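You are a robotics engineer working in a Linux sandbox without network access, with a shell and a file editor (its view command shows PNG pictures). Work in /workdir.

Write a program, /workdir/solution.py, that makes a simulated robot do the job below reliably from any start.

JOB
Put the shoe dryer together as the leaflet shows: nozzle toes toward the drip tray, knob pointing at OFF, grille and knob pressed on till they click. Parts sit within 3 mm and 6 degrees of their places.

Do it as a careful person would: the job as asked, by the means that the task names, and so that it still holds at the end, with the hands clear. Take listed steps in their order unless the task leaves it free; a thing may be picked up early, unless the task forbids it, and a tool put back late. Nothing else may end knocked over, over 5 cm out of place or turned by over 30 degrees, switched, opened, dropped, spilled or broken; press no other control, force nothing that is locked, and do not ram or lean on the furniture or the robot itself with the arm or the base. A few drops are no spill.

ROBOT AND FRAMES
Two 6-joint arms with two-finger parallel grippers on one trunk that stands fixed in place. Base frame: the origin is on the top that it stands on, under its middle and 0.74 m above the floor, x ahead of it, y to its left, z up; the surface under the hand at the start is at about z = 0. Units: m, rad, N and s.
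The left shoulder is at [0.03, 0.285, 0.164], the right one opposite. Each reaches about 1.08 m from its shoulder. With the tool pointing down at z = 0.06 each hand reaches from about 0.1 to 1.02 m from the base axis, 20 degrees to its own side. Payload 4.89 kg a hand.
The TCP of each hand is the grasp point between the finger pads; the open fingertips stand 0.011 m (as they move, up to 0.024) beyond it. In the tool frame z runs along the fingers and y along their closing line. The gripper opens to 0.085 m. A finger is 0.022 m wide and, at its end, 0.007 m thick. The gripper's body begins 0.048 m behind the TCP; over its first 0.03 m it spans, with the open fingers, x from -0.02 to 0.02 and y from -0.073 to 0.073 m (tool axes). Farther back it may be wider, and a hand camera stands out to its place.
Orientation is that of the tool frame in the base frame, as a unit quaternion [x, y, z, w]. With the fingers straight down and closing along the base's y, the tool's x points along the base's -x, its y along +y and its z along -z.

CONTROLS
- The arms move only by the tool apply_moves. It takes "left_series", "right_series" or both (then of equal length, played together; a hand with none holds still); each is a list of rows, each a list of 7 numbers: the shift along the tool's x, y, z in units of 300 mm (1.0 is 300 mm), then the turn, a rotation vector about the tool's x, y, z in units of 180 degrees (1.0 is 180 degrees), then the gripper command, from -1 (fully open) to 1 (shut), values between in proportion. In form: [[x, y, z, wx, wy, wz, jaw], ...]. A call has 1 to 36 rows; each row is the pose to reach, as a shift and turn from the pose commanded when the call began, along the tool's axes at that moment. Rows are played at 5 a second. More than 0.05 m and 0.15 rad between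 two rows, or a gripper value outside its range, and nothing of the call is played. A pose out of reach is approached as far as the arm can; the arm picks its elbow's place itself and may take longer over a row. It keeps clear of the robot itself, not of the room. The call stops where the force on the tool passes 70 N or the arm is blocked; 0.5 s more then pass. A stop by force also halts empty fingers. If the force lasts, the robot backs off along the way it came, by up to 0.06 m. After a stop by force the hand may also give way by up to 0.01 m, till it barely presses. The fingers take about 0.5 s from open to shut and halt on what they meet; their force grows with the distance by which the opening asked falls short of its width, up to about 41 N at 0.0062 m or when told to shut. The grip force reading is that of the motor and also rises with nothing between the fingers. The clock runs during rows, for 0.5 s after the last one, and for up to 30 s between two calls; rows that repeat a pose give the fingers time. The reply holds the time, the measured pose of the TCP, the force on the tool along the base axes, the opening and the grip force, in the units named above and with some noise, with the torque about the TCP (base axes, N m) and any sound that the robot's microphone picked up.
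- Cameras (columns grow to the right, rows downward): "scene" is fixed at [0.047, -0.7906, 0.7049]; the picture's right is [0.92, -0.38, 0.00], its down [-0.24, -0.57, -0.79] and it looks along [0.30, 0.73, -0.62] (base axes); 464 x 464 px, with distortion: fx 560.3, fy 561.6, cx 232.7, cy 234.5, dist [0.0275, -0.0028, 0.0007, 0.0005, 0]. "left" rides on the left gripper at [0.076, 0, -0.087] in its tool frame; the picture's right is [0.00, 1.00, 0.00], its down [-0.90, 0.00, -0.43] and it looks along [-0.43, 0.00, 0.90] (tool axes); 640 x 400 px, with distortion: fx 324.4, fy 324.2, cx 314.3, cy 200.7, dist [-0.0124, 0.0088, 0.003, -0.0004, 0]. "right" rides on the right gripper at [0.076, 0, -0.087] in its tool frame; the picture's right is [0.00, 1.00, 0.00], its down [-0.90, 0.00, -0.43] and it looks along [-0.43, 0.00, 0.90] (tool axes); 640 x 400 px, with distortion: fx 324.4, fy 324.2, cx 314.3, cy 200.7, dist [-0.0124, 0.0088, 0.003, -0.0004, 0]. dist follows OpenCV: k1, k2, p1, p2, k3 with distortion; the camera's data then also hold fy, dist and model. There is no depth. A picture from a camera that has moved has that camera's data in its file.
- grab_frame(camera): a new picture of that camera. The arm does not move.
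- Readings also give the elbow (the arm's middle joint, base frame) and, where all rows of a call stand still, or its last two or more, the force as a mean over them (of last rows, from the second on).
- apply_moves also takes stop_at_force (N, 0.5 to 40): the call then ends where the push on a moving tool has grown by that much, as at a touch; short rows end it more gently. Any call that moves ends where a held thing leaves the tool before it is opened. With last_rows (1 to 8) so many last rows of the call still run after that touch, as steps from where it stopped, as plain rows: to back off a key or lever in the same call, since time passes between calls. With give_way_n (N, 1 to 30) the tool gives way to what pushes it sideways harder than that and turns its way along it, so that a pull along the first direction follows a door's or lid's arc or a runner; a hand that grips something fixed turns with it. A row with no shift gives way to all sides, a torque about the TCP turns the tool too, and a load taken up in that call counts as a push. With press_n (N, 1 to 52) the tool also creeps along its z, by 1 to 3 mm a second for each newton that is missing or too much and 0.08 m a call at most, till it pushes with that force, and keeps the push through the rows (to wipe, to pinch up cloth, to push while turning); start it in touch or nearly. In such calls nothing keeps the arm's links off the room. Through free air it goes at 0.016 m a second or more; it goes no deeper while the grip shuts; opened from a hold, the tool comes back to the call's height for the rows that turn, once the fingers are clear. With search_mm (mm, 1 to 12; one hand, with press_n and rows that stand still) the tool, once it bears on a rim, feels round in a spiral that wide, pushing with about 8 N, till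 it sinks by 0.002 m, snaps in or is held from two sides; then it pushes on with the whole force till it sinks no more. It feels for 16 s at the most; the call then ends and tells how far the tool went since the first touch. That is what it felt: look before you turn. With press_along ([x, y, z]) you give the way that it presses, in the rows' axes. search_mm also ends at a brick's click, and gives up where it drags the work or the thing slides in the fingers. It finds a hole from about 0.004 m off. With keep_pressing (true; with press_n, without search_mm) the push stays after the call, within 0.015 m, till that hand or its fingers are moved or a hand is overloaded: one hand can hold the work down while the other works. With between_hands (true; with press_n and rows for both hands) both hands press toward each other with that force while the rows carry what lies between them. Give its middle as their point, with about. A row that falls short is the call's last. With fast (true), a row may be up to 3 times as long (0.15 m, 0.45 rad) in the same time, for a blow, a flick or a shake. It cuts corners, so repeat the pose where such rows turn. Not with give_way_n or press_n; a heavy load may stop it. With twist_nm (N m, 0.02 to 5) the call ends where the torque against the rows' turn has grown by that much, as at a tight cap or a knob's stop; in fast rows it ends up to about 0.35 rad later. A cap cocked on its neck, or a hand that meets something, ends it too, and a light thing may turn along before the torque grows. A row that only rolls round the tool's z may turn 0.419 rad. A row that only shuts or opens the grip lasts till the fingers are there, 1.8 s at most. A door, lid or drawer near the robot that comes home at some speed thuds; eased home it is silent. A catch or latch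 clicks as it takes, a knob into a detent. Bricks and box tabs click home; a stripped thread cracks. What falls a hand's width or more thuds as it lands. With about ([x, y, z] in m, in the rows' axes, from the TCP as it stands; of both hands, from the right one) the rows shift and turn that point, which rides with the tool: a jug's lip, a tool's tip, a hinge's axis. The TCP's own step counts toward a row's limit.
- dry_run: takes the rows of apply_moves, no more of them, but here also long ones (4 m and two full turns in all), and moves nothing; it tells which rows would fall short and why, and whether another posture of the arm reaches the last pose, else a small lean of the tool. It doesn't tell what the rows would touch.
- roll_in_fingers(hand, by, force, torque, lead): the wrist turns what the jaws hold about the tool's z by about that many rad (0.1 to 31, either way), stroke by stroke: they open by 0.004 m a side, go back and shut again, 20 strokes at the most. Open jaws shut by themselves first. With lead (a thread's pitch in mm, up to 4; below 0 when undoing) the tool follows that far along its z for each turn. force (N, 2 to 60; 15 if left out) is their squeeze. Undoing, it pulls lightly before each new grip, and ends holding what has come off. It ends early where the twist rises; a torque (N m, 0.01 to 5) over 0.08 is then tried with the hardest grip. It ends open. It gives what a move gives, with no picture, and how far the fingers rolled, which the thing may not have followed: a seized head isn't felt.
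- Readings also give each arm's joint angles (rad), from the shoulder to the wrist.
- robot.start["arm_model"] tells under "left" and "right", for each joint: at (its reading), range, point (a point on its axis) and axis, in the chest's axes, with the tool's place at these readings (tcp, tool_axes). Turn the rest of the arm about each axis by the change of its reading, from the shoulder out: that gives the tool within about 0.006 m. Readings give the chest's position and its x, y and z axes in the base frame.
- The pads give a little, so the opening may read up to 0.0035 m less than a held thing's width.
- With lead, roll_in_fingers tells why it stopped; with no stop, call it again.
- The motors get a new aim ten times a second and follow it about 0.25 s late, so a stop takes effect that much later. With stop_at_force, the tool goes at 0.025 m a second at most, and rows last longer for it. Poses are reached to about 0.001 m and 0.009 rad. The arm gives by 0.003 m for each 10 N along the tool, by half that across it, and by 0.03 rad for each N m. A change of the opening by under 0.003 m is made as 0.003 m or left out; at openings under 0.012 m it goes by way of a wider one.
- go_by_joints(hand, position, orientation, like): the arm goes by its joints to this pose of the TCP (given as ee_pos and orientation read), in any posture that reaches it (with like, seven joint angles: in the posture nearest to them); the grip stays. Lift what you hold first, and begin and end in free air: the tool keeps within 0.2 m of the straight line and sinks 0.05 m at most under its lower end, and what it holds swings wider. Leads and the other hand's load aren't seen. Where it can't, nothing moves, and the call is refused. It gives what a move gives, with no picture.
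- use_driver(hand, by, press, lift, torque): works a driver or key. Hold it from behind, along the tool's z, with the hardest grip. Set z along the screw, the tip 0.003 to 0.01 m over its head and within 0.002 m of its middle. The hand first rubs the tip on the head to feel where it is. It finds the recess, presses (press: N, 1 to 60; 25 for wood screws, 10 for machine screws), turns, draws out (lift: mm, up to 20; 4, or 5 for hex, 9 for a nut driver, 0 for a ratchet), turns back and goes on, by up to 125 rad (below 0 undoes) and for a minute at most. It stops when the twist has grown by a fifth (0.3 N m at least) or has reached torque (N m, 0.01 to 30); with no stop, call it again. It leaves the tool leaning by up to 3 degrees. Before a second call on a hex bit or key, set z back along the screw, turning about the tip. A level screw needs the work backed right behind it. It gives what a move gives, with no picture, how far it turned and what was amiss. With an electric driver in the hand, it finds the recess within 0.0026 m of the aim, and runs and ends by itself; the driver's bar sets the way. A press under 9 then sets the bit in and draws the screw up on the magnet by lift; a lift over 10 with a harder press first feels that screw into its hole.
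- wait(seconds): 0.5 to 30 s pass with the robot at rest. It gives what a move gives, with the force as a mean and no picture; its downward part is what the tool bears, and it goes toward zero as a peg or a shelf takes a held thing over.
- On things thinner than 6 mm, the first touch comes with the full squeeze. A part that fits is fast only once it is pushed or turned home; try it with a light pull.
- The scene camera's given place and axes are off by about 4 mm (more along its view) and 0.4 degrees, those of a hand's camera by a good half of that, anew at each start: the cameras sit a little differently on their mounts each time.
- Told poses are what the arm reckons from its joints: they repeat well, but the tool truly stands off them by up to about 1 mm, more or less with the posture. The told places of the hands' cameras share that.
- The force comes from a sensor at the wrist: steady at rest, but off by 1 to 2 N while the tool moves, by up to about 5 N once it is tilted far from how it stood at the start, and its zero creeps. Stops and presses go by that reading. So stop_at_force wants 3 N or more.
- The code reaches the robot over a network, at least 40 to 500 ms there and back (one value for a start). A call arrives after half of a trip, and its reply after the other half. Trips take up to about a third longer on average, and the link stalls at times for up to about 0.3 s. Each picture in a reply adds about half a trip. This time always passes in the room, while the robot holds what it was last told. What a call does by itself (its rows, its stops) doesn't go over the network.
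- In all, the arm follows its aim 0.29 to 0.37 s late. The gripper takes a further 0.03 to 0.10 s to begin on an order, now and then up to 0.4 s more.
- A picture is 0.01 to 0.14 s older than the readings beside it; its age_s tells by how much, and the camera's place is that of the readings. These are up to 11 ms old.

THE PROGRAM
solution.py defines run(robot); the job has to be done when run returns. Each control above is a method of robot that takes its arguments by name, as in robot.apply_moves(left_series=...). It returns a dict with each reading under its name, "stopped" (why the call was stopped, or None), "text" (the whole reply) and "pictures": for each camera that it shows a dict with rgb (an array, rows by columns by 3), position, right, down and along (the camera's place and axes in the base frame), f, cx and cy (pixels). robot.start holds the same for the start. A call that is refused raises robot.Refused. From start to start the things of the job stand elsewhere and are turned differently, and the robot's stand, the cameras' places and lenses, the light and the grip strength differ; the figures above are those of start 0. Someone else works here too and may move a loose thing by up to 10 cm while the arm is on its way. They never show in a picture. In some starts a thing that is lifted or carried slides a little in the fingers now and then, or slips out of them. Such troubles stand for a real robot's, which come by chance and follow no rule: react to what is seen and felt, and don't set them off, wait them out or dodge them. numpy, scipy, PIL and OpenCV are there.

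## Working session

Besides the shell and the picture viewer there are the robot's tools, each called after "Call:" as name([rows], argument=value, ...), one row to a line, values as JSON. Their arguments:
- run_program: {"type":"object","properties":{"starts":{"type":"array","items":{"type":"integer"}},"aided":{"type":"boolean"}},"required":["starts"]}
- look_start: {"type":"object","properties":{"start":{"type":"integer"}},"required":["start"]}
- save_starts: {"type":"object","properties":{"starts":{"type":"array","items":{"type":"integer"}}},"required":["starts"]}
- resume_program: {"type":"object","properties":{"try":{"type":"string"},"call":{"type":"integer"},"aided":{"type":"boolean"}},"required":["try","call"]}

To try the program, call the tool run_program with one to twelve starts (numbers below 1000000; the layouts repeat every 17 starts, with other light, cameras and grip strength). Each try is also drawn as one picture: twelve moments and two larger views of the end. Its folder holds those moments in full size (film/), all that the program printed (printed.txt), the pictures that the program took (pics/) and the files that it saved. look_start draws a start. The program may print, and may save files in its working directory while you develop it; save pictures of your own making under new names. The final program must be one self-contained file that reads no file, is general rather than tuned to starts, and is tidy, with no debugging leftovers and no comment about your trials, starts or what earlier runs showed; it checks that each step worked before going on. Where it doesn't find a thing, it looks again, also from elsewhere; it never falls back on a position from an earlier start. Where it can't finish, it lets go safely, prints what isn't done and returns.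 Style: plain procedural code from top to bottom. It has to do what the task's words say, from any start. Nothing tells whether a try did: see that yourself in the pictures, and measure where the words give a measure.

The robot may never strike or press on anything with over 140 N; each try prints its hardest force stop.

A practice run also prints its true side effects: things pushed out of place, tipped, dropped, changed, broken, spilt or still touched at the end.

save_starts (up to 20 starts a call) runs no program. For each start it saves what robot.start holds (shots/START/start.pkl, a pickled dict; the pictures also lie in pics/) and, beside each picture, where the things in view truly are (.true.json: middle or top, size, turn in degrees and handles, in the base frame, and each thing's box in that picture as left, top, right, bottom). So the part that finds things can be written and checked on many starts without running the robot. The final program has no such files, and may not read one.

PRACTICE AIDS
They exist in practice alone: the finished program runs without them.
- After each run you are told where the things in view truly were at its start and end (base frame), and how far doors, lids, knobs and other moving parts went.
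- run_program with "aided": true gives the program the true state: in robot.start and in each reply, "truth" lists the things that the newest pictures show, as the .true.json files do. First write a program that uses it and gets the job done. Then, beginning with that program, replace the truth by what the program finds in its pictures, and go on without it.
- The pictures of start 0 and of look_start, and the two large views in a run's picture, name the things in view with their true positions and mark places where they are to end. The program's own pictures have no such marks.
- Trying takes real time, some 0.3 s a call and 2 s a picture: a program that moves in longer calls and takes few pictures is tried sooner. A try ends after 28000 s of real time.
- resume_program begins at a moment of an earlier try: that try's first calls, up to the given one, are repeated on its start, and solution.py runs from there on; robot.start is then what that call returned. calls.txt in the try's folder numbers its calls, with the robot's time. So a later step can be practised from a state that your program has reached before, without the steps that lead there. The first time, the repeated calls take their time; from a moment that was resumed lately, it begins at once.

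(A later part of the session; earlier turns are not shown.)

```bash
cd /workdir; cat dev/p4_find.py
```

```text
# ---------------------------------------------------------------- finding things

CELL = 0.005
LAYERS = np.array([0.003, 0.009, 0.018, 0.034, 0.052, 0.072, 0.09])
VOXELS = np.stack(np.meshgrid(LAYERS, np.arange(-0.08, 0.8, CELL), np.arange(-0.7, 0.72, CELL), indexing="ij"), -1)[..., [1, 2, 0]]
COLOURS = ("grey", "dark", "blue", "red", "green", "not table")
STANDING = (0.006, 0.006, 0.0004, 0.003, 0.003, 0.2)
TOPPLED = (0.006, 0.006, 0.002, 0.06, 0.06, 0.2)


def ramp(values, low, high):
    return np.clip((values - low) / (high - low), 0, 1)


def colour_classes(view):
    """How well each pixel fits each colour class, judged against the colour of the table top."""
    if "classes" not in view:
        logs = np.log(view["image"] + 8)
        tints = logs @ np.array([[1 / 3, -1, -0.5], [1 / 3, 0, 1], [1 / 3, 1, -0.5]], np.float32)
        ground = VOXELS[0, 8:118:2, 45:245:2].reshape(-1, 3)
        ground = ground[in_sight(view, ground)]
        if len(ground) > 200 or view["hand"] not in state["table tint"]:
            top = sample(tints, project(view, ground)[0][None])[0]
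            top = top[np.abs(top[:, 2] - np.median(top[:, 2])) < 0.06]
            state["table tint"][view["hand"]] = np.median(top[top[:, 1] < np.percentile(top[:, 1], 20) + 0.06], 0)
        bright, blue, green = np.moveaxis(tints - state["table tint"][view["hand"]], -1, 0)
        plain = ramp(blue, 0.55, 0.45) * ramp(np.abs(green), 0.17, 0.11)
        grey = plain * np.maximum(ramp(blue, 0.06, 0.13), ramp(bright, -0.65, -0.95))
        dark = grey * ramp(bright, 0.05, -0.25)
        view["classes"] = np.stack([
            grey, dark, ramp(blue, 0.42, 0.58), ramp(green, -0.13, -0.22) * ramp(blue, 0.1, -0.1),
            np.maximum(ramp(green, 0.08, 0.2), 0.15 * dark), 1 - plain + grey], -1).astype(np.float16)
    return view["classes"]


def colours_at(views, points, others=()):
    """The mean fit to each colour class of the pixels on which the points show, and in how many views they show."""
    total, count = np.zeros((len(points), len(COLOURS)), np.float32), np.zeros(len(points), np.float32)
    for view in views:
        seen = np.flatnonzero(in_sight(view, points, others))
        u, v = np.round(project(view, points[seen])[0]).astype(int).T
        total[seen] += colour_classes(view)[v, u]
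        count[seen] += 1
    return total / (count[:, None] + 0.2), count


def measure_table(views, others):
    """Sets the limits of the work space at the dark gaps along the table's edges, where these show."""
    for name, way, first, margin in (("left wall", (0, 1), 0.48, 0.003), ("far wall", (1, 0), 0.6, 0.003),
                                     ("right edge", (0, -1), 0.42, 0.0)):
        across = np.arange(first, first + 0.3, 0.002)
        along = np.arange(-0.1, 0.68, 0.01) if way[1] else np.arange(-0.5, 0.55, 0.01)
        points = across[:, None, None] * np.r_[way, 0] + along[:, None] * np.abs(np.r_[way[::-1], 0])
        drops, seen = 0, 0
        for view in views:
            shown = in_sight(view, points.reshape(-1, 3), others).reshape(points.shape[:2])
            shown = shown[:-3] & shown[3:]
            light = np.log(sample(view["image"], project(view, points)[0]).mean(-1) + 8)
            drops, seen = drops + (shown * np.clip(light[:-3] - light[3:], -0.6, 0.6)).sum(1), seen + shown.sum(1)
        drops = drops / (seen + 15)
        if drops.max() > 0.15:
            state[name] = across[np.argmax(drops > 0.75 * drops.max())] + 0.003 + margin


def colour_votes(views, others):
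    """For each colour class, its share in the views of each voxel over the table."""
    x, y = VOXELS[..., 0], VOXELS[..., 1]
    inside = (x < state["far wall"]) & (y < state["left wall"]) & (y > -state["right edge"])
    votes = np.zeros(inside.shape + (len(COLOURS) + 1,), np.float32)
    colours, count = colours_at(views, VOXELS[inside], others)
    votes[inside] = np.c_[colours, 0.3 + 0.7 * (count > 0)]
    return {name: np.ascontiguousarray(votes[..., k]) for k, name in enumerate(COLOURS + ("seen",))}


def likely_poses(votes, kind, up):
    """(score, pose) wherever the thing's colour fills its shape and ends around it."""
    colour, period, _ = KINDS[kind]
    rest = resting(kind, up)
    size = np.linalg.norm(MODELS[kind]["half"])
    cells = np.arange(-int(size / CELL) - 4, int(size / CELL) + 5) * CELL
    points = np.stack(np.meshgrid(LAYERS, cells, cells, indexing="ij"), -1)[..., [1, 2, 0]]
    yaws = np.arange(0, (period if abs(up[2]) == 1 else 360) or 1, 6 if size > 0.1 else 15)
    scores = []
    for yaw in yaws:
        distance = model_distance(kind, turn("z", yaw) @ rest, points)
        inside = distance < 0.001
        around = (distance > 0.005) & (distance < 0.017) & inside.any((1, 2))[:, None, None]
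        around = np.float32(0.6 * around / around.sum())
        pairs = [*zip(votes[colour], np.float32(inside / inside.sum()) - around), (votes["seen"][0], around.sum(0))]
        scores.append(sum(cv2.filter2D(layer, -1, kernel, borderType=cv2.BORDER_CONSTANT)
                          for layer, kernel in pairs if kernel.any()) - 0.6)
    scores = np.array(scores)
    peaks = (scores == maximum_filter(scores, (3, 7, 7), mode="wrap")) & (scores > 0.15)
    return [(scores[k, i, j], shift(*VOXELS[0, i, j, :2]) @ turn("z", yaws[k]) @ rest) for k, i, j in np.argwhere(peaks)]


def aim_pointer(views, pose, others):
    """The knob's pose, turned about its axis so that its pointer lies on the light line of its top."""
    angles = np.arange(0, 360, 4)
    line = [(0, y, 0.0203) for y in (0.005, 0.008, 0.011)]
    points = np.array([carry(pose @ turn("z", angle), line) for angle in angles])
    light = np.zeros(len(angles))
    for view in views:
        if in_sight(view, points.reshape(-1, 3), others).all():
            values = np.log(sample(view["image"], project(view, points)[0]).mean(-1) + 8).mean(1)
            light += (values - np.median(values)) / np.linalg.norm(camera_pose(view)[:3, 3] - pose[:3, 3]) ** 2
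    return pose @ turn("z", angles[np.argmax(light)])


def fit_thing(views, kind, pose, others, spans=(10, 6, 3), spread=None):
    """Fits a thing near the pose; the result's worth also counts whether the thing's colour fills its outline."""
    model = MODELS[kind]
    spread = spread or (STANDING if is_upright(pose) else TOPPLED)
    views = [view for view in views if in_sight(view, carry(pose, model["corners"][::3])).any()]
    fit = fit_model(views, model, pose, spread, others, spans)
    if kind == "knob" and is_upright(pose):
        fit = fit_model(views, model, aim_pointer(views, fit["pose"], others), spread, others, (3, 3))
    core = np.concatenate([0.8 * corners[::2] + 0.2 * corners.mean(0) for corners in model["rings"]])
    colours, count = colours_at(views, carry(fit["pose"], core), others)
    filled = colours[:, COLOURS.index(KINDS[kind][0])] @ count / max(count.sum(), 1)
    fit["worth"] = fit["support"] * ramp(filled, 0.08, 0.25) * ramp(fit["seen"], 0.15, 0.55)
    return fit


def overlaps(thing, things):
    core = np.concatenate([0.6 * corners[::2] + 0.4 * corners.mean(0) for corners in MODELS[thing["kind"]]["rings"]])
    core = np.r_[carry(thing["pose"], core), [middle(thing)]]
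    return (any(model_distance(other["kind"], other["pose"], core).min() < -0.001 for other in things)
            or any(block_distance(fixture, core).min() < -0.008 for fixture in FIXTURES))


def best_fit(views, kind, pose, others):
    """The best of several fits that start at and around the pose."""
    best = fit_thing(views, kind, pose, others)
    if 0.3 < best["worth"] < 0.85:
        tries = [fit_thing(views, kind, shift(x, y) @ best["pose"], others, (6, 4, 3))
                 for x, y in ((0.006, 0), (-0.006, 0), (0, 0.006), (0, -0.006))]
        best = max([best] + tries, key=lambda fit: fit["worth"])
    return {"kind": kind, "pose": best["pose"], "worth": best["worth"]}


def detect(views, votes, kind, wanted, known, least):
    """Up to the wanted number of things of a kind, besides the known things. Upright ones are tried first."""
    found, fits = [], []
    for ups, enough in ((KINDS[kind][2][:1], max(least, 0.8)), (KINDS[kind][2][1:], least)):
        hints = sorted((hint for up in ups for hint in likely_poses(votes, kind, up)), key=lambda hint: -hint[0])
        tried = 0
        for _, pose in hints:
            if len(found) == wanted or tried >= 3 + 3 * wanted + 2 * len(ups):
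                break
            if not overlaps({"kind": kind, "pose": pose}, known + found):
                tried += 1
                fits.append(best_fit(views, kind, pose, known + found))
                if fits[-1]["worth"] > 0.88 and not overlaps(fits[-1], known + found):
                    found.append(fits[-1])
        for fit in sorted(fits, key=lambda fit: -fit["worth"]):
            if len(found) < wanted and fit["worth"] > enough and not overlaps(fit, known + found):
                found.append(fit)
        if len(found) == wanted:
            break
    return found


def detect_leaflet(views, body, least):
    """The leaflet, if the views show it, found by the straight foot of its board."""
    hints = sorted(likely_poses(colour_votes(views, [body]), "leaflet foot", (0, 0, 1)), key=lambda hint: -hint[0])
    fits = [fit_thing(views, "leaflet", pose @ shift(x), [body]) for _, pose in hints[:8] for x in np.arange(-0.04, 0.05, 0.02)]
    found = [{"kind": "leaflet", "pose": fit["pose"], "worth": fit["support"] * ramp(fit["seen"], 0.1, 0.25)} for fit in fits]
    return sorted((one for one in found if one["worth"] > least), key=lambda one: -one["worth"])[:1]


# ---------------------------------------------------------------- calibrating the hand cameras

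PAD_FRAME = np.array([[0, 0, 1, 0], [0, -1, 0, 0], [1, 0, 0, 0], [0, 0, 0, 1.0]])
PADS = build_model([prism(ring(0.0171, 0.0025, 0.0112, x=-0.0094, y=y), 0.0113, "pale") for y in (0.0467, -0.0467)])


def fit_pads(views):
    """A view of the open fingers against a blurred background, and the pads' pose as it shows them."""
    still = dict(views[0], image=np.median([view["image"] for view in views], 0))
    starts = [still["tool"] @ shift(x, y, z) @ PAD_FRAME for x in (-0.003, 0, 0.003) for y in (-0.003, 0, 0.003)
              for z in (-0.003, 0, 0.003)]
    fits = [fit_model([still], PADS, start, [0.003] * 3 + [0.006] * 3, None, (8, 4, 3)) for start in starts]
    return still, max(fits, key=lambda fit: fit["support"])["pose"]


def calibrate(hand, views, body, others):
    """Corrects the camera's place on the hand, from views of the body and of the open finger pads.

    Gives the body's pose as this camera now sees it, and how well the views agree with it.
    """
    still, pads = fit_pads(views)
    pads = inverse(camera_pose(still)) @ pads
    for spans in ((12, 7, 4, 3), (4, 3)):
        mount = state["mount"][hand]
        normal = np.diag(1 / np.square([0.003] * 3 + [0.005] * 3 + [0.01, 0.01, 0.03]))
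        pull = -normal @ np.r_[difference(mount, state["told mount"][hand]), 0, 0, 0]
        sightings = [(view, body, fit_model([view], MODELS["body"], body, [0.004] * 3 + [0.015] * 3, others, spans),
                      [4e-4, 4e-4, 5e-4, 0.004, 0.004, 0.001]) for view in views]
        sightings.append((still, still["tool"] @ PAD_FRAME,
                          fit_model([still], PADS, camera_pose(still) @ pads, [0.003] * 3 + [0.006] * 3, None, (3, 3)),
                          [1e-4] * 3 + [0.008] * 3))
        for view, pose, fit, noise in sightings:
            if fit["support"] > 0.65 and fit["seen"] > 0.4:
                axes, lever = view["tool"][:3, :3], pose[:3, 3] - camera_pose(view)[:3, 3]
                slope = np.zeros((6, 9))
                slope[:3, :3] = slope[3:, 3:6] = -axes
                slope[:3, 3:6] = -np.cross(axes.T, lever).T
                slope[[0, 1, 5], [6, 7, 8]] = view is not still
                weight = np.linalg.inv(np.linalg.inv(fit["information"] + np.eye(6)) + np.diag(np.square(noise)))
                normal += slope.T @ weight @ slope
                pull += slope.T @ weight @ difference(fit["pose"], pose)
        step = np.linalg.solve(normal, pull)
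        state["mount"][hand] = nudged(mount, step[:6])
        body = nudged(body, np.array([step[6], step[7], 0, 0, 0, step[8]]))
    return body, fit_model(views, MODELS["body"], body, STANDING, others, (3,))["support"]
```

```bash
cd /workdir; cat dev/p5_plan.py
```

```text
# ---------------------------------------------------------------- planning grips

# Rounded prisms (x, y, half x, half y, low, high, rounding) that wrap each kind of thing.
BULK = {
    "body": [(0, 0, 0.16, 0.06, 0, 0.06, 0.012), (0, -0.086, 0.148, 0.034, 0, 0.025, 0),
             (0.12, 0, 0.015, 0.023, 0, 0.08, 0.006), (-0.12, 0, 0.015, 0.023, 0, 0.08, 0.006)],
    "leaflet": [(0, 0, 0.21, 0.097, 0, 0.012, 0), (0, 0.047, 0.21, 0.05, 0, 0.16, 0)],
    "filter": [(0, 0, 0.007, 0.035, 0, 0.054, 0)],
    "wheel": [(0, 0, 0.032, 0.032, 0, 0.014, 0.032), (0, 0, 0.008, 0.008, 0.01, 0.027, 0.008)],
    "knob": [(0, 0, 0.016, 0.016, 0, 0.021, 0.016)],
    "grille": [(0, 0, 0.041, 0.041, 0, 0.01, 0.041), (0, 0, 0.009, 0.009, 0.006, 0.024, 0.009)],
    "tray": [(0, 0, 0.13, 0.0225, 0, 0.022, 0.003)],
    "tube": [(0, 0, 0.018, 0.026, 0, 0.095, 0.009)],
    "nozzle": [(0, -0.001, 0.02, 0.027, 0, 0.07, 0.009), (0, -0.024, 0.021, 0.03, 0.058, 0.099, 0.009)],
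}
ACROSS, ALONG, ENDS = [(1, 0, 0), (-1, 0, 0)], [(0, 1, 0), (0, -1, 0)], [(0, 0, 1), (0, 0, -1)]
AROUND = [(np.cos(angle), np.sin(angle), 0) for angle in np.radians(np.arange(0, 360, 15))]

# Where the fingers can take a part: the point, the closing lines, the width there, how far the fingertips
# go past the point, how low they may go while the part stands, and how well the grip serves to fit the part.
PINCHES = {
    "filter": [((0, 0, 0.048), ACROSS, 0.014, 0.007, 0, 1), ((0, 0, 0.036), ACROSS, 0.014, 0.006, 0, 0),
               ((0, 0, 0.034), ALONG, 0.0695, 0.005, 0, 0), ((0, 0, 0.027), ENDS, 0.0535, 0.005, 0, 0)],
    "wheel": [((0, 0, 0.022), AROUND, 0.016, 0.006, 0.015, 1)],
    "knob": [((0, 0, 0.011), AROUND, 0.031, 0.007, 0, 1)],
    "grille": [((0, 0, 0.019), AROUND, 0.018, 0.005, 0.012, 1)],
    "tray": [((x, y, 0.018), [(0, np.sign(x) or way, 0)], 0.003, 0.0055, 0.005, float(x != 0))
             for x, way in ((0.055, 0), (-0.055, 0), (0, 1), (0, -1)) for y in (0.0215, -0.0215)]
    + [((x, 0, 0.012), ALONG, 0.045, 0.006, 0, 0) for x in (0.05, 0, -0.05)],
    "tube": [((0, 0, 0.062), ACROSS, 0.036, 0.012, 0, 1), ((0, 0, 0.062), ALONG, 0.052, 0.012, 0, 0.5),
             ((0, 0, 0.045), ACROSS, 0.036, 0.008, 0, 0), ((0, 0, 0.045), ALONG, 0.052, 0.008, 0, 0)],
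    "nozzle": [((0, -0.011, 0.064), ACROSS, 0.041, 0.015, 0, 1), ((0, 0, 0.02), ALONG, 0.052, 0.005, 0, 0)],
}
RISE = 0.12
COLUMN = np.array([0, 0.012, 0.03, 0.055, 0.085, RISE])
CLUTTER = block(shift(), 1.0, 1.0, -0.1, 0.098)
HOME = {hand: np.array([-0.2 if hand == "right" else 0.0, -0.12, 1.62, 1.94, np.pi / 2, 0.0]) for hand in HANDS}
PARKS = np.array([(pan, lift, elbow, lift + elbow + 0.8, np.pi / 2, 0) for pan in (-0.7, 0, 0.3, 0.65, 1.0)
                  for lift, elbow in ((-0.05, 1.2), (-0.4, 1.3), (0.3, 0.7))])


def blocks_of(thing, berth=0.002):
    blocks = [block(thing["pose"] @ shift(x, y), *size, berth) for x, y, *size in BULK[thing["kind"]]]
    if thing["kind"] == "leaflet":
        blocks.append(block(thing["pose"] @ LEAFLET_FACE, 0.21, 0.15, -0.008, 0, 0, berth + 0.003))
    return blocks


def things_but(*left_out):
    """The things that stand about, without the given ones and those in a hand."""
    return [thing for thing in state["things"] if not any(thing is one for one in (*left_out, *state["held"].values()))]


def obstacles(*left_out):
    return [piece for thing in things_but(*left_out) for piece in blocks_of(thing)] + state["unknown"]


def part_balls(kind, pose):
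    """Balls (x, y, z, radius) that fill a part at this pose."""
    balls = []
    for x, y, half_x, half_y, low, high, rounding in BULK[kind]:
        half = np.array([half_x, half_y, (high - low) / 2])
        radius = max(half.min(), 0.008)
        rows = [np.linspace(-1, 1, int(np.ceil(size / radius * 0.9))) * (size - radius) if size > radius * 1.12 else [0] for size in half]
        points = np.stack(np.meshgrid(*rows), -1).reshape(-1, 3) + [x, y, (low + high) / 2]
        points = points[block_distance(block(shift(x, y), half_x, half_y, -1, 1, rounding), points) < -0.5 * radius]
        balls.append(np.c_[carry(pose, points), np.full(len(points), 1.15 * radius)])
    return np.concatenate(balls)


def load_balls(hand):
    part = state["held"].get(hand)
    return part_balls(part["kind"], part["in hand"]) if part else None


def grips_on(part, tilts):
    """The grips that the part offers as it lies, each with the tool's pose in the part's frame."""
    pose, grips = part["pose"], []
    for point, lines, width, depth, lowest, merit in PINCHES[part["kind"]]:
        site = carry(pose, point)
        floor = max(0.002, pose[2, 3] + lowest if is_upright(pose) else 0)
        for line in np.array(lines) @ pose[:3, :3].T:
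            if abs(line[2]) > 0.25:
                continue
            frame = shift(*site)
            frame[:3, 2] = -pose[:3, 2] if is_upright(pose) else unit(line * line[2] - UP)
            frame[:3, :2] = np.c_[np.cross(line, frame[:3, 2]), line]
            for tilt in tilts:
                slant = np.radians(abs(tilt))
                reach = min(depth, (site[2] - floor - 0.011 * np.sin(slant)) / np.cos(slant))
                tool = frame @ turn("y", tilt) @ shift(z=reach - tip_reach(width))
                palm = hand_balls(width)
                palm = palm[palm[:, 3] > 0.012]
                if reach > -0.005 and (model_distance(part["kind"], pose, carry(tool, palm[:, :3])) > palm[:, 3] - 0.002).all():
                    grips.append({"tool": inverse(pose) @ tool, "width": width, "tilt": tilt,
                                  "merit": merit * (tilt == 0 and is_upright(pose))})
    return grips


def column_joints(hand, tools, heights=COLUMN):
    """Joint angles for each tool pose at each of the heights above it."""
    lifted = np.array([shift(z=height) for height in heights]) @ np.reshape(tools, (-1, 1, 4, 4))
    return joints_for(hand, lifted).reshape(len(lifted), len(heights), 6)


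def parks_for(hand):
    """The postures in which the arm can wait, with its balls in each."""
    parks = np.r_[HOME[hand][None], PARKS]
    parks = parks[clearance(hand, parks, obstacles() + [CLUTTER], FULL_OPEN) > 0.004]
    return [(joints, whole_arm(hand, joints)) for joints in parks]


def arm_gap(hand, joints, other_arm, loads=None):
    """For each row of joint angles, the gap that this arm and its load leave to the balls of the other arm."""
    tools, links = arm_shape(hand, joints)
    grip = hand_balls(FULL_OPEN)
    grip = grip[grip[:, 3] > 0.009]
    points = np.concatenate([links, grip[:, :3] @ np.swapaxes(tools[:, :3, :3], 1, 2) + tools[:, None, :3, 3]], 1)
    gaps = ball_distance(points, np.r_[LINK_RADII + 0.006, grip[:, 3] + 0.003], other_arm) - 0.012
    return gaps if loads is None else np.minimum(gaps, ball_distance(loads[..., :3], loads[0, :, 3], other_arm) - 0.008)


def column_room(hand, tools, opening, blocks, kind, poses):
    """For each tool pose, the room that is left on the way straight up from it, the other arm making way.

    The hand lifts a part of the given kind from the pose that goes with that tool pose.
    """
    joints = column_joints(hand, tools)
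    room = np.where(np.abs(np.diff(joints, axis=1)).max((1, 2)) < 0.5, 1.0, -1.0)
    for level in range(len(COLUMN)):
        good = room > 0
        room[good] = np.minimum(room[good], clearance(hand, joints[good, level], blocks, opening))
    good = np.flatnonzero(room > 0)
    if len(good):
        rows, balls = joints[good][:, 1::2].reshape(-1, 6), part_balls(kind, np.eye(4))
        loads = np.array([np.c_[carry(poses[k], balls[:, :3]) + height * UP, balls[:, 3]] for k in good for height in COLUMN[1::2]])
        own = arm_shape(hand, rows)[1][:, SHOULDER_BALLS]
        own = np.concatenate([own, np.broadcast_to(LINK_RADII[SHOULDER_BALLS, None], own.shape[:2] + (1,))], 2)
        own = (ball_distance(loads[..., :3], balls[:, 3], own) - 0.008).reshape(-1, 3).min(1)
        gaps = [arm_gap(hand, rows, parked, loads).reshape(-1, 3).min(1) for _, parked in parks_for(OTHER[hand])]
        room[good] = np.min([room[good], own, np.max(gaps, 0) - 0.004], 0)
    return room


def picks(hand, part, grips, blocks):
    """Those of the grips with which this hand can take the part, each with its opening and its score."""
    usable = []
    for width in {grip["width"] for grip in grips}:
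        waiting = [grip for grip in grips if grip["width"] == width]
        for spare, cost in ((0.024, 0.0), (0.011, 0.006)):
            if waiting:
                opening = min(width + spare, FULL_OPEN)
                tools = [part["pose"] @ grip["tool"] for grip in waiting]
                room = column_room(hand, tools, opening, blocks, part["kind"], [part["pose"]] * len(tools))
                usable += [dict(grip, hand=hand, opening=opening, score=min(left, 0.012) - cost)
                           for grip, left in zip(waiting, room) if left > 0.001]
                waiting = [grip for grip, left in zip(waiting, room) if left <= 0.001]
    return usable


def turned_alike(kind, pose):
    """The poses in which a part sits as it does in the given one."""
    period = 360 if kind == "knob" else KINDS[kind][1] or 30
    return [pose @ turn("z", angle) for angle in range(0, 360, period)]


def awkwardness(hand, tools):
    """A small cost for far reaches, reaches across and a twisted wrist."""
    joints = joints_for(hand, tools)
    return 0.001 * (np.abs(joints[:, 5]) + np.abs(joints[:, 0]) + 2 * np.abs(joints[:, 2] - 1.9))


def plan_fitting(part, seat):
    """The best way to take the part from above and bring it to its seat with the same grip, or None."""
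    grips = [grip for grip in grips_on(part, [0]) if grip["merit"]]
    under = [state["body"]] + [thing for thing in state["things"] if thing.get("seat") is not None and thing["kind"] != "nozzle"
                               and np.linalg.norm(thing["pose"][:2, 3] - seat[:2, 3]) < 0.02]
    at_seat = np.linalg.norm(part["pose"][:2, 3] - seat[:2, 3]) < 0.006 and part["pose"][2, 3] > 0.008
    plans = []
    for hand in HANDS:
        usable = picks(hand, part, grips, obstacles(part, *under * int(at_seat)))
        options = [dict(grip, goal=goal) for grip in usable for goal in turned_alike(part["kind"], seat)
                   if part["kind"] != "tray" or (inverse(seat) @ goal @ grip["tool"])[1, 3] < 0]
        for width in {option["width"] for option in options}:
            group = [option for option in options if option["width"] == width]
            ends = np.array([option["goal"] @ option["tool"] for option in group])
            _, first, same = np.unique(np.round(ends.reshape(-1, 16), 1) + 0, axis=0, return_index=True, return_inverse=True)
            room = column_room(hand, ends[first], width + 0.012, obstacles(part, *under), part["kind"],
                               [group[k]["goal"] for k in first])[same.ravel()]
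            costs = awkwardness(hand, ends) + awkwardness(hand, [part["pose"] @ option["tool"] for option in group])
            plans += [dict(option, score=option["score"] + min(left, 0.015) + 0.012 * option["merit"] - cost)
                      for option, left, cost in zip(group, room, costs) if left > 0.001]
    return max(plans, key=lambda plan: plan["score"], default=None)


def free_spots(part):
    """Places on the table with room around them, the best first, each with its distance from the nearest thing."""
    grid = np.mgrid[0.12:state["far wall"] - 0.1:0.03, 0.08 - state["right edge"]:state["left wall"] - 0.1:0.03]
    spots = np.c_[grid.reshape(2, -1).T, np.zeros(grid[0].size)]
    room = np.min([block_distance(piece, spots + [0, 0, z]) for piece in FIXTURES + obstacles(part) for z in (0.005, 0.06)], 0)
    size = np.linalg.norm(MODELS[part["kind"]]["half"][:2])
    from_arms = np.linalg.norm(np.abs(spots[:, :2]) - ARM_ROOT[:2], axis=1)
    scores = np.minimum(room, size + 0.05) + 0.3 * np.minimum(from_arms, 0.32) - 0.06 * np.linalg.norm(spots - middle(part), axis=1)
    chosen = []
    for k in np.argsort(-scores):
        if room[k] > min(size, 0.04) + 0.008 and all(np.linalg.norm(spots[k] - spot) > 0.05 for spot in chosen):
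            chosen.append(spots[k])
    return chosen[:14]


def new_rests(part, grip, ups):
    """The rests, about the origin, into which the part can be turned with this grip."""
    rests = []
    for up in ups:
        for same in turned_alike(part["kind"], np.eye(4)) if abs(up[2]) < 1 else [np.eye(4)]:
            rest = resting(part["kind"], up) @ same
            tool = rest @ grip["tool"]
            if abs(tool[2, 1]) < 0.1 and tool[2, 2] < -0.5:
                rests.append(rest)
    return rests


def plan_setting_down(part, options, helps):
    """A free spot for the part, by one of the options (grips, each with a rest), such that helps() accepts its pose there."""
    blocks, balls = obstacles(part), part_balls(part["kind"], np.eye(4))
    for spot in free_spots(part) if options else ():
        plans = []
        for option in options:
            goals = np.array([shift(*spot) @ turn("z", yaw) @ option["rest"] for yaw in range(0, 360, 30)])
            points = np.array([carry(goal, balls[:, :3]) for goal in goals])
            x, y = points[..., 0], points[..., 1]
            gaps = [x + 0.04, state["far wall"] - x, state["left wall"] - y, state["right edge"] + y]
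            gaps = (np.min(gaps + [block_distance(piece, points) for piece in FIXTURES + blocks], 0) - balls[:, 3]).min(1)
            goals, gaps = goals[gaps > 0.008], gaps[gaps > 0.008]
            if len(goals):
                tools, opening = goals @ option["tool"], min(option["width"] + 0.016, FULL_OPEN)
                room = column_room(option["hand"], tools, opening, blocks, part["kind"], goals)
                plans += [dict(option, goal=goal, score=option["score"] + min(left, 0.012) + 0.3 * min(gap, 0.03) - cost)
                          for goal, left, gap, cost in zip(goals, room, gaps, awkwardness(option["hand"], tools)) if left > 0.001]
        for plan in sorted(plans, key=lambda plan: -plan["score"])[:9:3]:
            if helps(plan["goal"]):
                return plan
    return None


def plan_move(part, ups, helps):
    """A way to take the part and set it down in one of these rests, such that helps() accepts its new pose."""
    grips, options = grips_on(part, (0, 15, -15, 30, -30, 45, -45, 55, -55)), []
    for hand in HANDS:
        found = []
        for grip in picks(hand, part, grips, obstacles(part)):
            off_centre = np.linalg.norm(grip["tool"][:2, 3]) * (part["kind"] == "tray")
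            for rest in new_rests(part, grip, ups):
                slant = max(np.arccos(np.clip(-(pose @ grip["tool"])[2, 2], -1, 1)) for pose in (part["pose"], rest))
                found.append(dict(grip, rest=rest, score=grip["score"] - 0.012 * slant - 0.03 * off_centre))
        options += sorted(found, key=lambda option: -option["score"])[:5]
    return plan_setting_down(part, options, helps)


def with_pose(part, pose, question):
    """The answer to the question, asked as if the part stood at this pose."""
    now, part["pose"] = part["pose"], pose
    try:
        return question()
    finally:
        part["pose"] = now


def plan_help(part, seat):
    """A part, and a move for it, after which the given part is easier to fit; or None."""
    ups = KINDS[part["kind"]][2]

    def stand_up():
        return plan_move(part, ups[:1], lambda pose: with_pose(part, pose, lambda: plan_fitting(part, seat)))

    plan = stand_up()
    if not plan and not is_upright(part["pose"]):
        plan = plan_move(part, ups[1:3], lambda pose: with_pose(part, pose, stand_up))
    if plan:
        return part, plan
    loose = [thing for thing in things_but(part) if thing["kind"] in PINCHES and thing.get("seat") is None]
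    gaps = [min(block_distance(piece, middle(part)) for piece in blocks_of(thing)) for thing in loose]
    for k in np.argsort(gaps)[:3]:
        near = loose[k]
        plan = plan_move(near, KINDS[near["kind"]][2][:1], lambda pose: np.linalg.norm(pose[:2, 3] - middle(part)[:2]) > 0.17)
        if gaps[k] < 0.14 and plan:
            return near, plan
    return None
```

```bash
cd /workdir; cat dev/p6_look.py
```

```text
# ---------------------------------------------------------------- getting about

def route(hand, goal, other_arm):
    blocks, load = obstacles() + [CLUTTER], load_balls(hand)
    return find_path(hand, model_joints(hand), goal, lambda joints: clearance(hand, joints, blocks, opening_now(hand), load, other_arm))


def park(hand):
    """Takes the arm to the first waiting posture that it can get to."""
    for joints, _ in parks_for(hand):
        path = route(hand, joints, whole_arm(OTHER[hand]))
        if path:
            follow(hand, path)
            state["parked"].add(hand)
            return


def go(hand, tool, down=0.0, insist=True):
    """Brings the tool to a pose from which it can go straight down by so much; the other arm makes way.

    Tells whether there was a way. Unless it is to insist, it gives up where the other arm would have to dodge.
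    """
    other, column = OTHER[hand], column_joints(hand, tool, np.linspace(0, -down, 4))[0]
    load = load_balls(hand)
    if np.isnan(column).any() or clearance(hand, column[0], obstacles() + [CLUTTER], opening_now(hand), load)[0] < 0:
        return False
    if load is not None:
        load = np.array([np.c_[carry(pose, load[:, :3]), load[:, 3]] for pose in arm_shape(hand, column)[0]])
    for _ in range(2):
        choices = [(None, whole_arm(other))] * (other in state["parked"]) + parks_for(other)[:None if insist else 1]
        gaps = [min(arm_gap(hand, column, balls, load).min(), 0.02) for _, balls in choices]
        for k in np.argsort(-np.array(gaps), kind="stable")[:4]:
            joints, balls = choices[k]
            dodge = gaps[k] > 0.002 and (joints is None or route(other, joints, whole_arm(hand)))
            path = dodge and route(hand, column[0], balls)
            if path:
                if joints is not None:
                    follow(other, dodge)
                state["parked"] = {other}
                follow(hand, path)
                return True
        if not insist or max(gaps, default=0) <= 0.002:
            break
        park(hand)
    return False


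def rise_clear(hand):
    """Lifts the hand straight up until it and its load are clear of the things below."""
    tool, load = tool_now(hand), load_balls(hand)
    heights = np.arange(0, 0.2, 0.02)
    room = clearance(hand, column_joints(hand, tool, heights)[0], obstacles() + [CLUTTER], opening_now(hand), load)
    height = heights[np.argmax(np.minimum(room, 0.012))]
    if height:
        glide(hand, shift(z=height) @ tool, 0.01, stop_at_force=12)


# ---------------------------------------------------------------- looking

COUNTS = {"tray": 1, "nozzle": 2, "wheel": 1, "filter": 1, "grille": 1, "tube": 4, "knob": 1}

# Places of the left camera, where it looks and the hand's heading; the right camera takes their mirror images.
SURVEYS = [
    [((0.42, 0.3, 0.46), (0.42, 0.37), 0), ((0.45, 0.08, 0.46), (0.47, 0.05), 0), ((0.24, 0.04, 0.42), (0.16, 0.06), 0),
     ((0.26, 0.16, 0.4), (0.13, 0.26), -30), ((0.32, 0.27, 0.44), (0.25, 0.42), 0), ((0.32, 0.52, 0.44), (0.25, 0.5), 0)],
    [((0.5, 0.3, 0.42), (0.6, 0.38), 0), ((0.36, 0.2, 0.4), (0.42, 0.12), 40), ((0.3, -0.1, 0.4), (0.3, -0.2), 0),
     ((0.14, -0.14, 0.4), (0.03, -0.2), 20), ((0.3, -0.3, 0.4), (0.16, -0.45), 30), ((0.38, 0.35, 0.38), (0.36, 0.5), -20)]]


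def look(hand, eye, target, yaw, insist=False):
    """A view from the eye toward the target, or None where the arm can't get there."""
    along = unit(np.subtract(target, eye))
    for heading_now in np.radians(yaw + np.array([0, 25, -25])):
        camera = shift(*eye)
        right = unit(np.cross([np.cos(heading_now), np.sin(heading_now), 0], along))
        camera[:3, :3] = np.c_[right, np.cross(along, right), along]
        if go(hand, camera @ inverse(state["told mount"][hand]), insist=insist):
            return take_view(hand)
    return None


def survey(places):
    views = [look(hand, eye * MIRROR[hand], np.r_[target, 0] * MIRROR[hand], yaw * MIRROR[hand][1])
             for hand in HANDS for eye, target, yaw in places]
    return [view for view in views if view]


def look_around(hands, point, distance, ways, enough):
    """Views of a point from several of the ways (heading, slant), each by the first hand that gets there."""
    views = []
    for yaw, slant in ways:
        ahead = np.array([np.cos(np.radians(yaw)), np.sin(np.radians(yaw)), 0])
        eye = point + distance * (UP * np.cos(np.radians(slant)) - ahead * np.sin(np.radians(slant)))
        for hand in hands if len(views) < enough else ():
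            view = look(hand, eye, point + 0.02 * ahead, yaw)
            if view:
                views.append(view)
                break
    return views


def move_body(pose):
    """Takes note of the body's pose; the parts that sit in it go along."""
    for thing in state["things"]:
        if thing.get("seat") is not None:
            thing["pose"] = pose @ inverse(state["body"]["pose"]) @ thing["pose"]
    state["body"]["pose"] = pose


def recheck(views, *skipped):
    """Looks whether the things that the views show still stand where they did. Those that don't are lost."""
    for thing in things_but(*skipped):
        if thing.get("seat") is None:
            fit = fit_thing(views, thing["kind"], thing["pose"], things_but(thing), (7, 4, 3))
            if fit["seen"] > 0.6 and fit["worth"] < 0.4:
                lose(thing)
            elif fit["seen"] > 0.6 and fit["worth"] > 0.75 and thing is not state["body"]:
                thing["pose"] = fit["pose"]


def lose(thing):
    """Takes note that a thing is no longer where it was, and has to be looked for there."""
    state["lost"].append(middle(thing))
    if thing["kind"] in COUNTS:
        state["things"] = [other for other in state["things"] if other is not thing]
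    else:
        thing["lost"] = True


def missing():
    kinds = [thing["kind"] for thing in state["things"] if not thing.get("lost")]
    return [kind for kind, count in {"body": 1, "leaflet": 1, **COUNTS}.items() for _ in range(count - kinds.count(kind))]


def find_large(views, least):
    """Looks in the views for the body and the leaflet, if they are missing."""
    for kind in ("body", "leaflet"):
        if kind in missing() and (kind == "body" or "body" not in missing()):
            if kind == "body":
                found = detect(views, colour_votes(views, []), "body", 1, [], least)
            else:
                found = detect_leaflet(views, state["body"], least)
            if found and kind not in state:
                state[kind] = found[0]
                state["things"].append(found[0])
            elif found:
                if kind == "body":
                    move_body(found[0]["pose"])
                state[kind].update(pose=found[0]["pose"], lost=False)


def find_parts(views, least):
    """Looks in the views for the parts that are missing."""
    kinds = [kind for kind in COUNTS if kind in missing()]
    votes = colour_votes(views, things_but()) if kinds else None
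    for kind in kinds:
        bar = least + 0.08 * (KINDS[kind][0] == "dark") - 0.05 * (kind == "filter")
        state["things"] += detect(views, votes, kind, missing().count(kind), things_but(), bar)


def find_lost(hands):
    """Looks for whatever is missing: first about where it was last, then all over the table."""
    views = []
    spots = [np.r_[spot[:2], 0.03] for spot in state["lost"][-2:]]
    rounds = [lambda spot=spot: look_around(hands, spot, 0.38, ((0, 0), (90, 20), (-90, 20), (180, 20), (0, 25)), 3) for spot in spots]
    for more, least in [(more, 0.65) for more in rounds] + [(lambda: survey(SURVEYS[0]), 0.6), (lambda: survey(SURVEYS[1]), 0.52)]:
        if missing():
            views += more()
            recheck(views)
            find_large(views, least)
            find_parts(views, least)
    state["lost"] = []


def explore():
    """Finds the table's edges and all things on it, and calibrates both hand cameras on the way."""
    for hand in HANDS:
        make_view(hand, state["reading"]["pictures"][hand])
    reach = np.max([(balls[:, :2] + balls[:, 3:]).max(0) for balls in map(whole_arm, HANDS)], 0)
    state.update({"far wall": max(0.69, reach[0] + 0.012), "left wall": max(0.54, reach[1] + 0.012), "right edge": 0.66})
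    for hand in HANDS:
        tool = tool_now(hand)
        glide(hand, shift(z=max(0.34 - tool[2, 3], 0)) @ tool)
    views = []
    for places in SURVEYS:
        if "leaflet" not in state:
            views += survey(places)
            measure_table(views, [])
            find_large(views, 0.4)
    if "body" not in state:
        raise Trouble("the dryer body was not found")
    if "leaflet" in state:
        state["unknown"] = []
    body = state["body"]
    for hand in HANDS:
        views += look_around([hand], body["pose"][:3, 3] + 0.06 * UP, 0.26, ((0, 0), (90, 15), (180, 25), (-90, 15)), 4)
        pose, agreement = calibrate(hand, [view for view in views if view["hand"] == hand], body["pose"], things_but(body))
        if agreement < 0.8:
            print(f"the {hand} camera's views of the body agree poorly")
        body["pose"] = pose
        state["calibrated"].add(hand)
    recheck(views)
    measure_table(views, things_but())
    find_parts(views, 0.6)
    recheck(views)
    if missing():
        views += survey(SURVEYS[1])
        find_parts(views, 0.52)
```

```bash
cd /workdir; cat dev/p7_job.py
```

```text
# ---------------------------------------------------------------- handling parts

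# The seats in the leaflet's order: the kind of part, its place in the body's frame, how far above
# that place it enters, and the number of the seat whose part carries it.
SEATS = [("filter", (-0.07, 0, 0.022), 0.038, None), ("wheel", (0, 0, 0.022), 0.038, None),
         ("knob", (0.07, -0.01, 0.06), 0.011, None), ("grille", (0, 0, 0.054), 0.007, None),
         ("tray", (0, -0.09, 0.014), 0.011, None),
         ("tube", (0.12, 0, 0.06), 0.02, None), ("tube", (-0.12, 0, 0.06), 0.02, None),
         ("tube", (0.12, 0, 0.135), 0.02, 5), ("tube", (-0.12, 0, 0.135), 0.02, 6),
         ("nozzle", (0.12, 0, 0.21), 0.02, 7), ("nozzle", (-0.12, 0, 0.21), 0.02, 8)]
CLICKING = ("knob", "grille")
PECKS = 0.001 * np.array([(0, 0), (0, 0), (0.8, 0), (-0.8, 0), (0, 0.8), (0, -0.8), (1.1, 1.1), (-1.1, -1.1), (1.1, -1.1), (-1.1, 1.1)])


def part_in(number):
    return next((thing for thing in state["things"] if thing.get("seat") == number), None)


def seat_pose(number):
    """Where the part of this seat belongs: in the body, or on the tube that carries it."""
    _, place, _, carrier = SEATS[number]
    pose = state["body"]["pose"] @ shift(*place)
    if carrier is not None and part_in(carrier):
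        pose[:2, 3] = carry(part_in(carrier)["pose"], [0, 0, 0.075])[:2]
    return pose


def nearest_alike(kind, seat, pose):
    """The seat, turned into that one of its equal poses which lies nearest to the given pose."""
    angle = heading(inverse(seat) @ pose)
    period = 360 if kind == "knob" else KINDS[kind][1]
    return seat @ turn("z", period * round(angle / period) if period else angle)


def foot(kind, pose):
    """The corners of a part's underside."""
    _, _, half_x, half_y, *_ = BULK[kind][0]
    return carry(pose, ring(half_x, half_y, 0) if KINDS[kind][1] else circle(half_x, 0, facets=4))


def held_pose(hand):
    return tool_now(hand) @ state["held"][hand]["in hand"]


def check_hold(hand):
    """Raises Trouble, with the part noted as lost, if it is no longer between the fingers."""
    part = state["held"].get(hand)
    if part and not max(part["width"] - 0.006, 0.0012) < opening_now(hand) < part["width"] + 0.008:
        part["pose"] = held_pose(hand)
        del state["held"][hand]
        lose(part)
        raise Trouble(f"the {part['kind']} is not in the fingers")


def take(part, plan):
    """Goes over the part, looks at it once more, grips it and lifts it."""
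    hand, kind = plan["hand"], part["kind"]
    set_jaws(hand, plan["opening"])
    if not go(hand, shift(z=RISE) @ part["pose"] @ plan["tool"], RISE):
        raise Trouble(f"no way to the {kind}")
    view = take_view(hand)
    recheck([view], part)
    on_table = part["pose"][2, 3] < 0.008 or not is_upright(part["pose"])
    fit = fit_thing([view], kind, part["pose"], things_but(part), spread=None if on_table else (0.002,) * 3 + (0.03,) * 3)
    if fit["seen"] > 0.3 and fit["support"] < 0.5:
        lose(part)
        raise Trouble(f"the {kind} is not where it was")
    if fit["seen"] > 0.3:
        moved = np.linalg.norm(foot(kind, fit["pose"]) - foot(kind, part["pose"]), axis=1).max()
        part["pose"] = fit["pose"]
        if moved > 0.007:
            raise Trouble(f"the {kind} has moved")
    if state["lost"]:
        raise Trouble("something has been moved")
    tool = part["pose"] @ plan["tool"]
    glide(hand, shift(z=RISE - 0.015) @ tool)
    if glide(hand, shift(z=0.004) @ tool, 0.005, stop_at_force=6) or glide(hand, tool, 0.002, stop_at_force=6):
        lose(part)
        raise Trouble(f"the fingers met something on their way down to the {kind}")
    set_jaws(hand, 0)
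    hold = inverse(tool_now(hand)) @ part["pose"]
    part.update({"in hand": shift(y=(inverse(plan["tool"])[1, 3] - hold[1, 3])) @ hold, "width": plan["width"], "seat": None})
    state["held"][hand] = part
    check_hold(hand)
    start = tool_now(hand)
    stopped = glide(hand, shift(z=0.04 if not on_table else 0.012) @ start, 0.004, stop_at_force=12)
    check_hold(hand)
    if stopped:
        raise Trouble(f"the {kind} does not come up")
    glide(hand, shift(z=RISE) @ start, 0.025)
    check_hold(hand)


def let_go(hand):
    """Opens the fingers a little and lifts the hand clear."""
    part = state["held"][hand]
    part["pose"] = held_pose(hand)
    del state["held"][hand]
    set_jaws(hand, min(part["width"] + 0.012, FULL_OPEN))
    start = tool_now(hand)
    play(hand, [shift(z=height) @ start for height in (0.003, 0.008, 0.015, 0.025, 0.04, 0.065, 0.095, RISE, RISE)])


def measure_held(hand, view):
    """Finds how the part sits in the fingers, from a view of the hand's own camera."""
    part = state["held"][hand]
    model, before = MODELS[part["kind"]], part["in hand"]
    views = [dict(view, tool=np.eye(4), load=[])]
    spin = 0.05 if part["kind"] == "knob" else 0.008
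    fit = fit_model(views, model, before, (0.001, 0.0003, 0.001, 0.006, 0.015, spin), spans=(8, 5, 3))
    if fit["support"] < 0.8:
        starts = [shift(x, 0, z) @ turn("y", pitch) @ before for x, z, pitch in (
            (0, 0, 0), (0, 0.004, 0), (0, 0.009, 0), (0, -0.004, 0), (0.004, 0, 0), (-0.004, 0, 0), (0, 0.003, 7), (0, 0.003, -7))]
        fits = [fit_model(views, model, start, (0.004, 0.0004, 0.004, 0.008, 0.08, spin), spans=(16, 10, 5, 3)) for start in starts]
        slid = max(fits, key=lambda other: other["support"])
        fit = slid if slid["support"] > fit["support"] + 0.07 else fit
    if fit["support"] < 0.4:
        raise Trouble(f"the {part['kind']} can't be made out in the fingers")
    part["in hand"] = fit["pose"]
    view["load"] = [{"kind": part["kind"], "pose": view["tool"] @ fit["pose"]}]


def measure_seat(views, number):
    """Finds the body, and the tube that carries this seat, afresh in close views."""
    body, carrier = state["body"], SEATS[number][3]
    fit = fit_model(views, MODELS["body"], body["pose"], (0.002, 0.002, 0.0004, 0.002, 0.002, 0.01), things_but(body), (8, 5, 3))
    if fit["support"] < 0.55:
        lose(body)
        raise Trouble("the dryer body is not where it was")
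    move_body(fit["pose"])
    if carrier is not None:
        tube = part_in(carrier)
        fit = fit_model(views, MODELS["tube"], tube["pose"], (0.0007, 0.0007, 0.0004, 0.003, 0.003, 0.015), things_but(tube), (8, 5, 3))
        if fit["seen"] > 0.25 and fit["support"] < 0.35:
            lose(tube)
            raise Trouble("a tube has come off")
        tube["pose"] = fit["pose"]


def hold_at(hand, goal):
    """Brings the held part to a pose, and trims what the arm leaves of the way."""
    kind = state["held"][hand]["kind"]
    for attempt in range(4):
        miss = foot(kind, goal) - foot(kind, held_pose(hand))
        if np.linalg.norm(miss[:, :2], axis=1).max() < (0.0005 if kind == "tray" else 0.0002) and np.abs(miss[:, 2]).max() < 0.0008:
            break
        tool = goal @ inverse(state["held"][hand]["in hand"])
        if attempt and np.abs(miss - miss.mean(0)).max() < 0.0003:
            tool = shift(*miss.mean(0)) @ tool_now(hand)
        stopped = glide(hand, tool, 0.012)
        check_hold(hand)
        if stopped:
            raise Trouble(f"the {kind} met something: {stopped}")


def press(hand, force, rows, **options):
    """Presses the held part straight down; tells whether a click was heard."""
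    play(hand, [tool_now(hand)] * rows, press_n=force, press_along=[float(x) for x in -tool_now(hand)[2, :3]], **options)
    check_hold(hand)
    return "snap" in str(state["reading"].get("heard")) or "click" in str(state["reading"].get("heard"))


def insert(hand, number):
    """Lines the held part up over its seat by sight, and brings it home by feel."""
    kind, _, entry, _ = SEATS[number]

    def sight():
        view = take_view(hand)
        measure_held(hand, view)
        measure_seat([view], number)
        seat = nearest_alike(kind, seat_pose(number), held_pose(hand))
        return seat, (foot(kind, held_pose(hand))[:, 2] - seat[2, 3]).max()

    seat, _ = sight()
    if np.linalg.norm(difference(seat, held_pose(hand))[3:5]) > 0.2:
        raise Trouble(f"the {kind} sits too crooked in the fingers")
    hold_at(hand, shift(z=entry + 0.008) @ seat)
    seat, _ = sight()
    for attempt, peck in enumerate(PECKS):
        aim = shift(*state["body"]["pose"][:3, :2] @ peck) @ seat
        hold_at(hand, shift(z=entry + 0.004) @ aim)
        drop = held_pose(hand)[2, 3] - seat[2, 3] + 0.002
        glide(hand, shift(z=-drop) @ tool_now(hand), 0.002, stop_at_force=3.5)
        clicked = press(hand, 6, 4)
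        if attempt in (5, 9) and held_pose(hand)[2, 3] - seat[2, 3] > 0.004:
            clicked = press(hand, 10, 4, search_mm=4)
        seat, high = sight()
        if high < 0.0035 and kind in CLICKING:
            clicked = clicked or press(hand, 26, 10) or press(hand, 36, 8)
            if clicked:
                return
        elif high < 0.0025:
            return
        glide(hand, shift(z=max(entry + 0.004 - high, 0.004)) @ tool_now(hand), 0.003, stop_at_force=10)
        check_hold(hand)
        seat, _ = sight()
    raise Trouble(f"the {kind} does not go in")


def set_down(hand, goal):
    """Sets the held part down on the table, at about this pose."""
    part = state["held"][hand]
    if not go(hand, shift(z=RISE) @ goal @ inverse(part["in hand"]), RISE):
        raise Trouble(f"no way to set the {part['kind']} down")
    view = take_view(hand)
    try:
        measure_held(hand, view)
    except Trouble as trouble:
        print(trouble)
    tool = goal @ inverse(part["in hand"])
    glide(hand, shift(z=RISE - 0.015) @ tool)
    if not glide(hand, shift(z=0.008) @ tool, 0.005, stop_at_force=5):
        glide(hand, shift(z=-0.006) @ tool, 0.0015, stop_at_force=3)
    check_hold(hand)
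    let_go(hand)
    part["pose"] = shift(*(part["pose"] - goal)[:2, 3]) @ goal


def put_away(hand):
    """Sets the held part down wherever there is room, as near upright as the grip allows."""
    part = state["held"][hand]
    part["pose"] = held_pose(hand)
    grip = {"hand": hand, "tool": inverse(part["in hand"]), "width": part["width"], "score": 0}
    for up in KINDS[part["kind"]][2]:
        plan = plan_setting_down(part, [dict(grip, rest=rest) for rest in new_rests(part, grip, [up])], lambda pose: True)
        if plan:
            return set_down(hand, plan["goal"])
    raise Trouble(f"no room to set the {part['kind']} down")


def misfit(views, part):
    """Looks how a part sits in its seat; tells what is wrong, or None."""
    kind, number = part["kind"], part["seat"]
    seat = nearest_alike(kind, state["body"]["pose"] @ shift(*SEATS[number][1]), part["pose"])
    lifts = [np.eye(4), shift(z=0.005), shift(z=0.01)]
    if kind == "tray":
        lifts += [shift(z=0.005) @ turn("y", pitch) for pitch in (2.2, -2.2)]
    spread = (0.001, 0.001, 0.002, 0.01, 0.015, 0.04)
    fits = [fit_model(views, MODELS[kind], seat @ lift, spread, things_but(part), (7, 4, 3)) for lift in lifts]
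    fit = max(fits, key=lambda one: one["support"] + 0.05 * (one is fits[0]))
    if fit["seen"] < 0.25:
        return None
    if fit["support"] < 0.4:
        lose(part)
        return f"the {kind} is not in its place"
    error = difference(fit["pose"], seat)
    part["pose"] = fit["pose"]
    high = (foot(kind, fit["pose"])[:, 2] - seat[2, 3]).max()
    if np.linalg.norm(error[:2]) > 0.003 or high > 0.004 or np.linalg.norm(error[3:]) > 0.09:
        part["seat"] = None
        return f"the {kind} does not sit right"
    part["pose"] = shift(*error[:2]) @ seat @ turn("z", np.degrees(error[5]))
    return None


def fill_seat(number):
    """Fits a part into the seat, or moves a part so that one can be fitted."""
    kind, _, entry, _ = SEATS[number]
    seat = seat_pose(number)
    parts = [thing for thing in things_but() if thing["kind"] == kind and thing.get("seat") is None]
    parts = [part for part in parts if np.linalg.norm(part["pose"][:2, 3] - seat[:2, 3]) < 0.02] or parts
    held = [(hand, part) for hand, part in state["held"].items()]
    if held:
        hand, part = held[0]
    else:
        plans = [(plan_fitting(part, seat), part) for part in parts]
        plan, part = max((pair for pair in plans if pair[0]), key=lambda pair: pair[0]["score"], default=(None, None))
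        if not plan:
            part, plan = next(filter(None, (plan_help(part, seat) for part in parts)), (None, None))
            if not plan:
                raise Trouble(f"no {kind} is within reach")
            take(part, plan)
            return set_down(plan["hand"], plan["goal"])
        take(part, plan)
        hand, part["turn"] = plan["hand"], heading(inverse(seat) @ plan["goal"])
    height = max(entry + 0.04, RISE - seat[2, 3])
    if not go(hand, shift(z=height) @ seat_pose(number) @ turn("z", part["turn"]) @ inverse(part["in hand"]), height):
        raise Trouble(f"no way to the seat of the {kind}")
    insert(hand, number)
    let_go(hand)
    part["seat"] = number
    views = [take_view(hand)]
    measure_seat(views, number)
    wrong = misfit(views, part)
    if wrong:
        raise Trouble(wrong)


def recover():
    """Gets the hands free and clear after trouble, and finds what has been lost."""
    for hand in HANDS:
        try:
            check_hold(hand)
        except Trouble as trouble:
            print(trouble)
        if hand not in state["held"] and state["jaw"][hand] > 0.99:
            set_jaws(hand, opening_now(hand) + 0.012)
        rise_clear(hand)
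    if missing():
        hands = sorted(HANDS, key=lambda hand: (hand in state["held"], hand in state["parked"]))
        for hand in HANDS:
            if hand not in state["held"]:
                set_jaws(hand, FULL_OPEN)
        find_lost(hands)
    state["lost"] = []
    for hand in list(state["held"]):
        put_away(hand)


def inspect():
    """Looks the dryer over from several sides; tells what is wrong with it."""
    body = state["body"]
    for hand in HANDS:
        set_jaws(hand, FULL_OPEN)
    ways = [(heading(body["pose"]) + angle, 35) for angle in (90, 140, 40, -90, -140, -40, 180, 0)]
    views = look_around(HANDS, body["pose"][:3, 3] + 0.12 * UP, 0.38, [((yaw + 180) % 360 - 180, slant) for yaw, slant in ways], 3)
    measure_seat(views, 0)
    faults = [misfit(views, part_in(number)) for number, seat in enumerate(SEATS) if part_in(number) and seat[0] != "wheel"]
    return [fault for fault in faults if fault]


def assemble():
    """Fills the seats in their order, then looks the whole over; goes back to whatever is not right."""
    troubles, inspections, unsettled = np.zeros(len(SEATS)), 0, False
    while troubles.max() < 8 and inspections < 4:
        empty = [number for number in range(len(SEATS)) if not part_in(number)]
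        try:
            if unsettled:
                unsettled = False
                recover()
            elif empty:
                troubles[empty[0]] += 0.25
                fill_seat(empty[0])
            else:
                inspections += 1
                faults = inspect()
                if not faults:
                    return
                raise Trouble("; ".join(faults))
        except (Trouble, state["robot"].Refused) as trouble:
            print(trouble)
            troubles[empty[0] if empty else 0] += 1
            unsettled = True


def leave():
    """Lets go of whatever is held, without dropping it, and takes both hands out of the way."""
    for hand in list(state["held"]):
        try:
            put_away(hand)
        except Trouble:
            if hand in state["held"]:
                glide(hand, shift(z=-tool_now(hand)[2, 3]) @ tool_now(hand), 0.004, stop_at_force=4)
                let_go(hand)
    for hand in sorted(HANDS, key=lambda hand: hand in state["parked"]):
        rise_clear(hand)
        park(hand)


def run(robot):
    state.clear()
    state.update({"robot": robot, "reading": robot.start, "jaw": {hand: -1.0 for hand in HANDS}, "mount": {}, "told mount": {},
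                  "calibrated": set(), "table tint": {}, "things": [], "held": {}, "lost": [], "parked": set(),
                  "unknown": [block(shift(0.7, 0.02), 0.27, 0.36, 0, 0.275)]})
    for stage in (explore, assemble, leave):
        try:
            if stage is not assemble or "body" in state:
                stage()
        except (Trouble, robot.Refused) as trouble:
            print(trouble)
    undone = [seat[0] for number, seat in enumerate(SEATS) if not part_in(number)]
    print("Not done: " + ", ".join(undone) if undone else "The shoe dryer is put together.")
```

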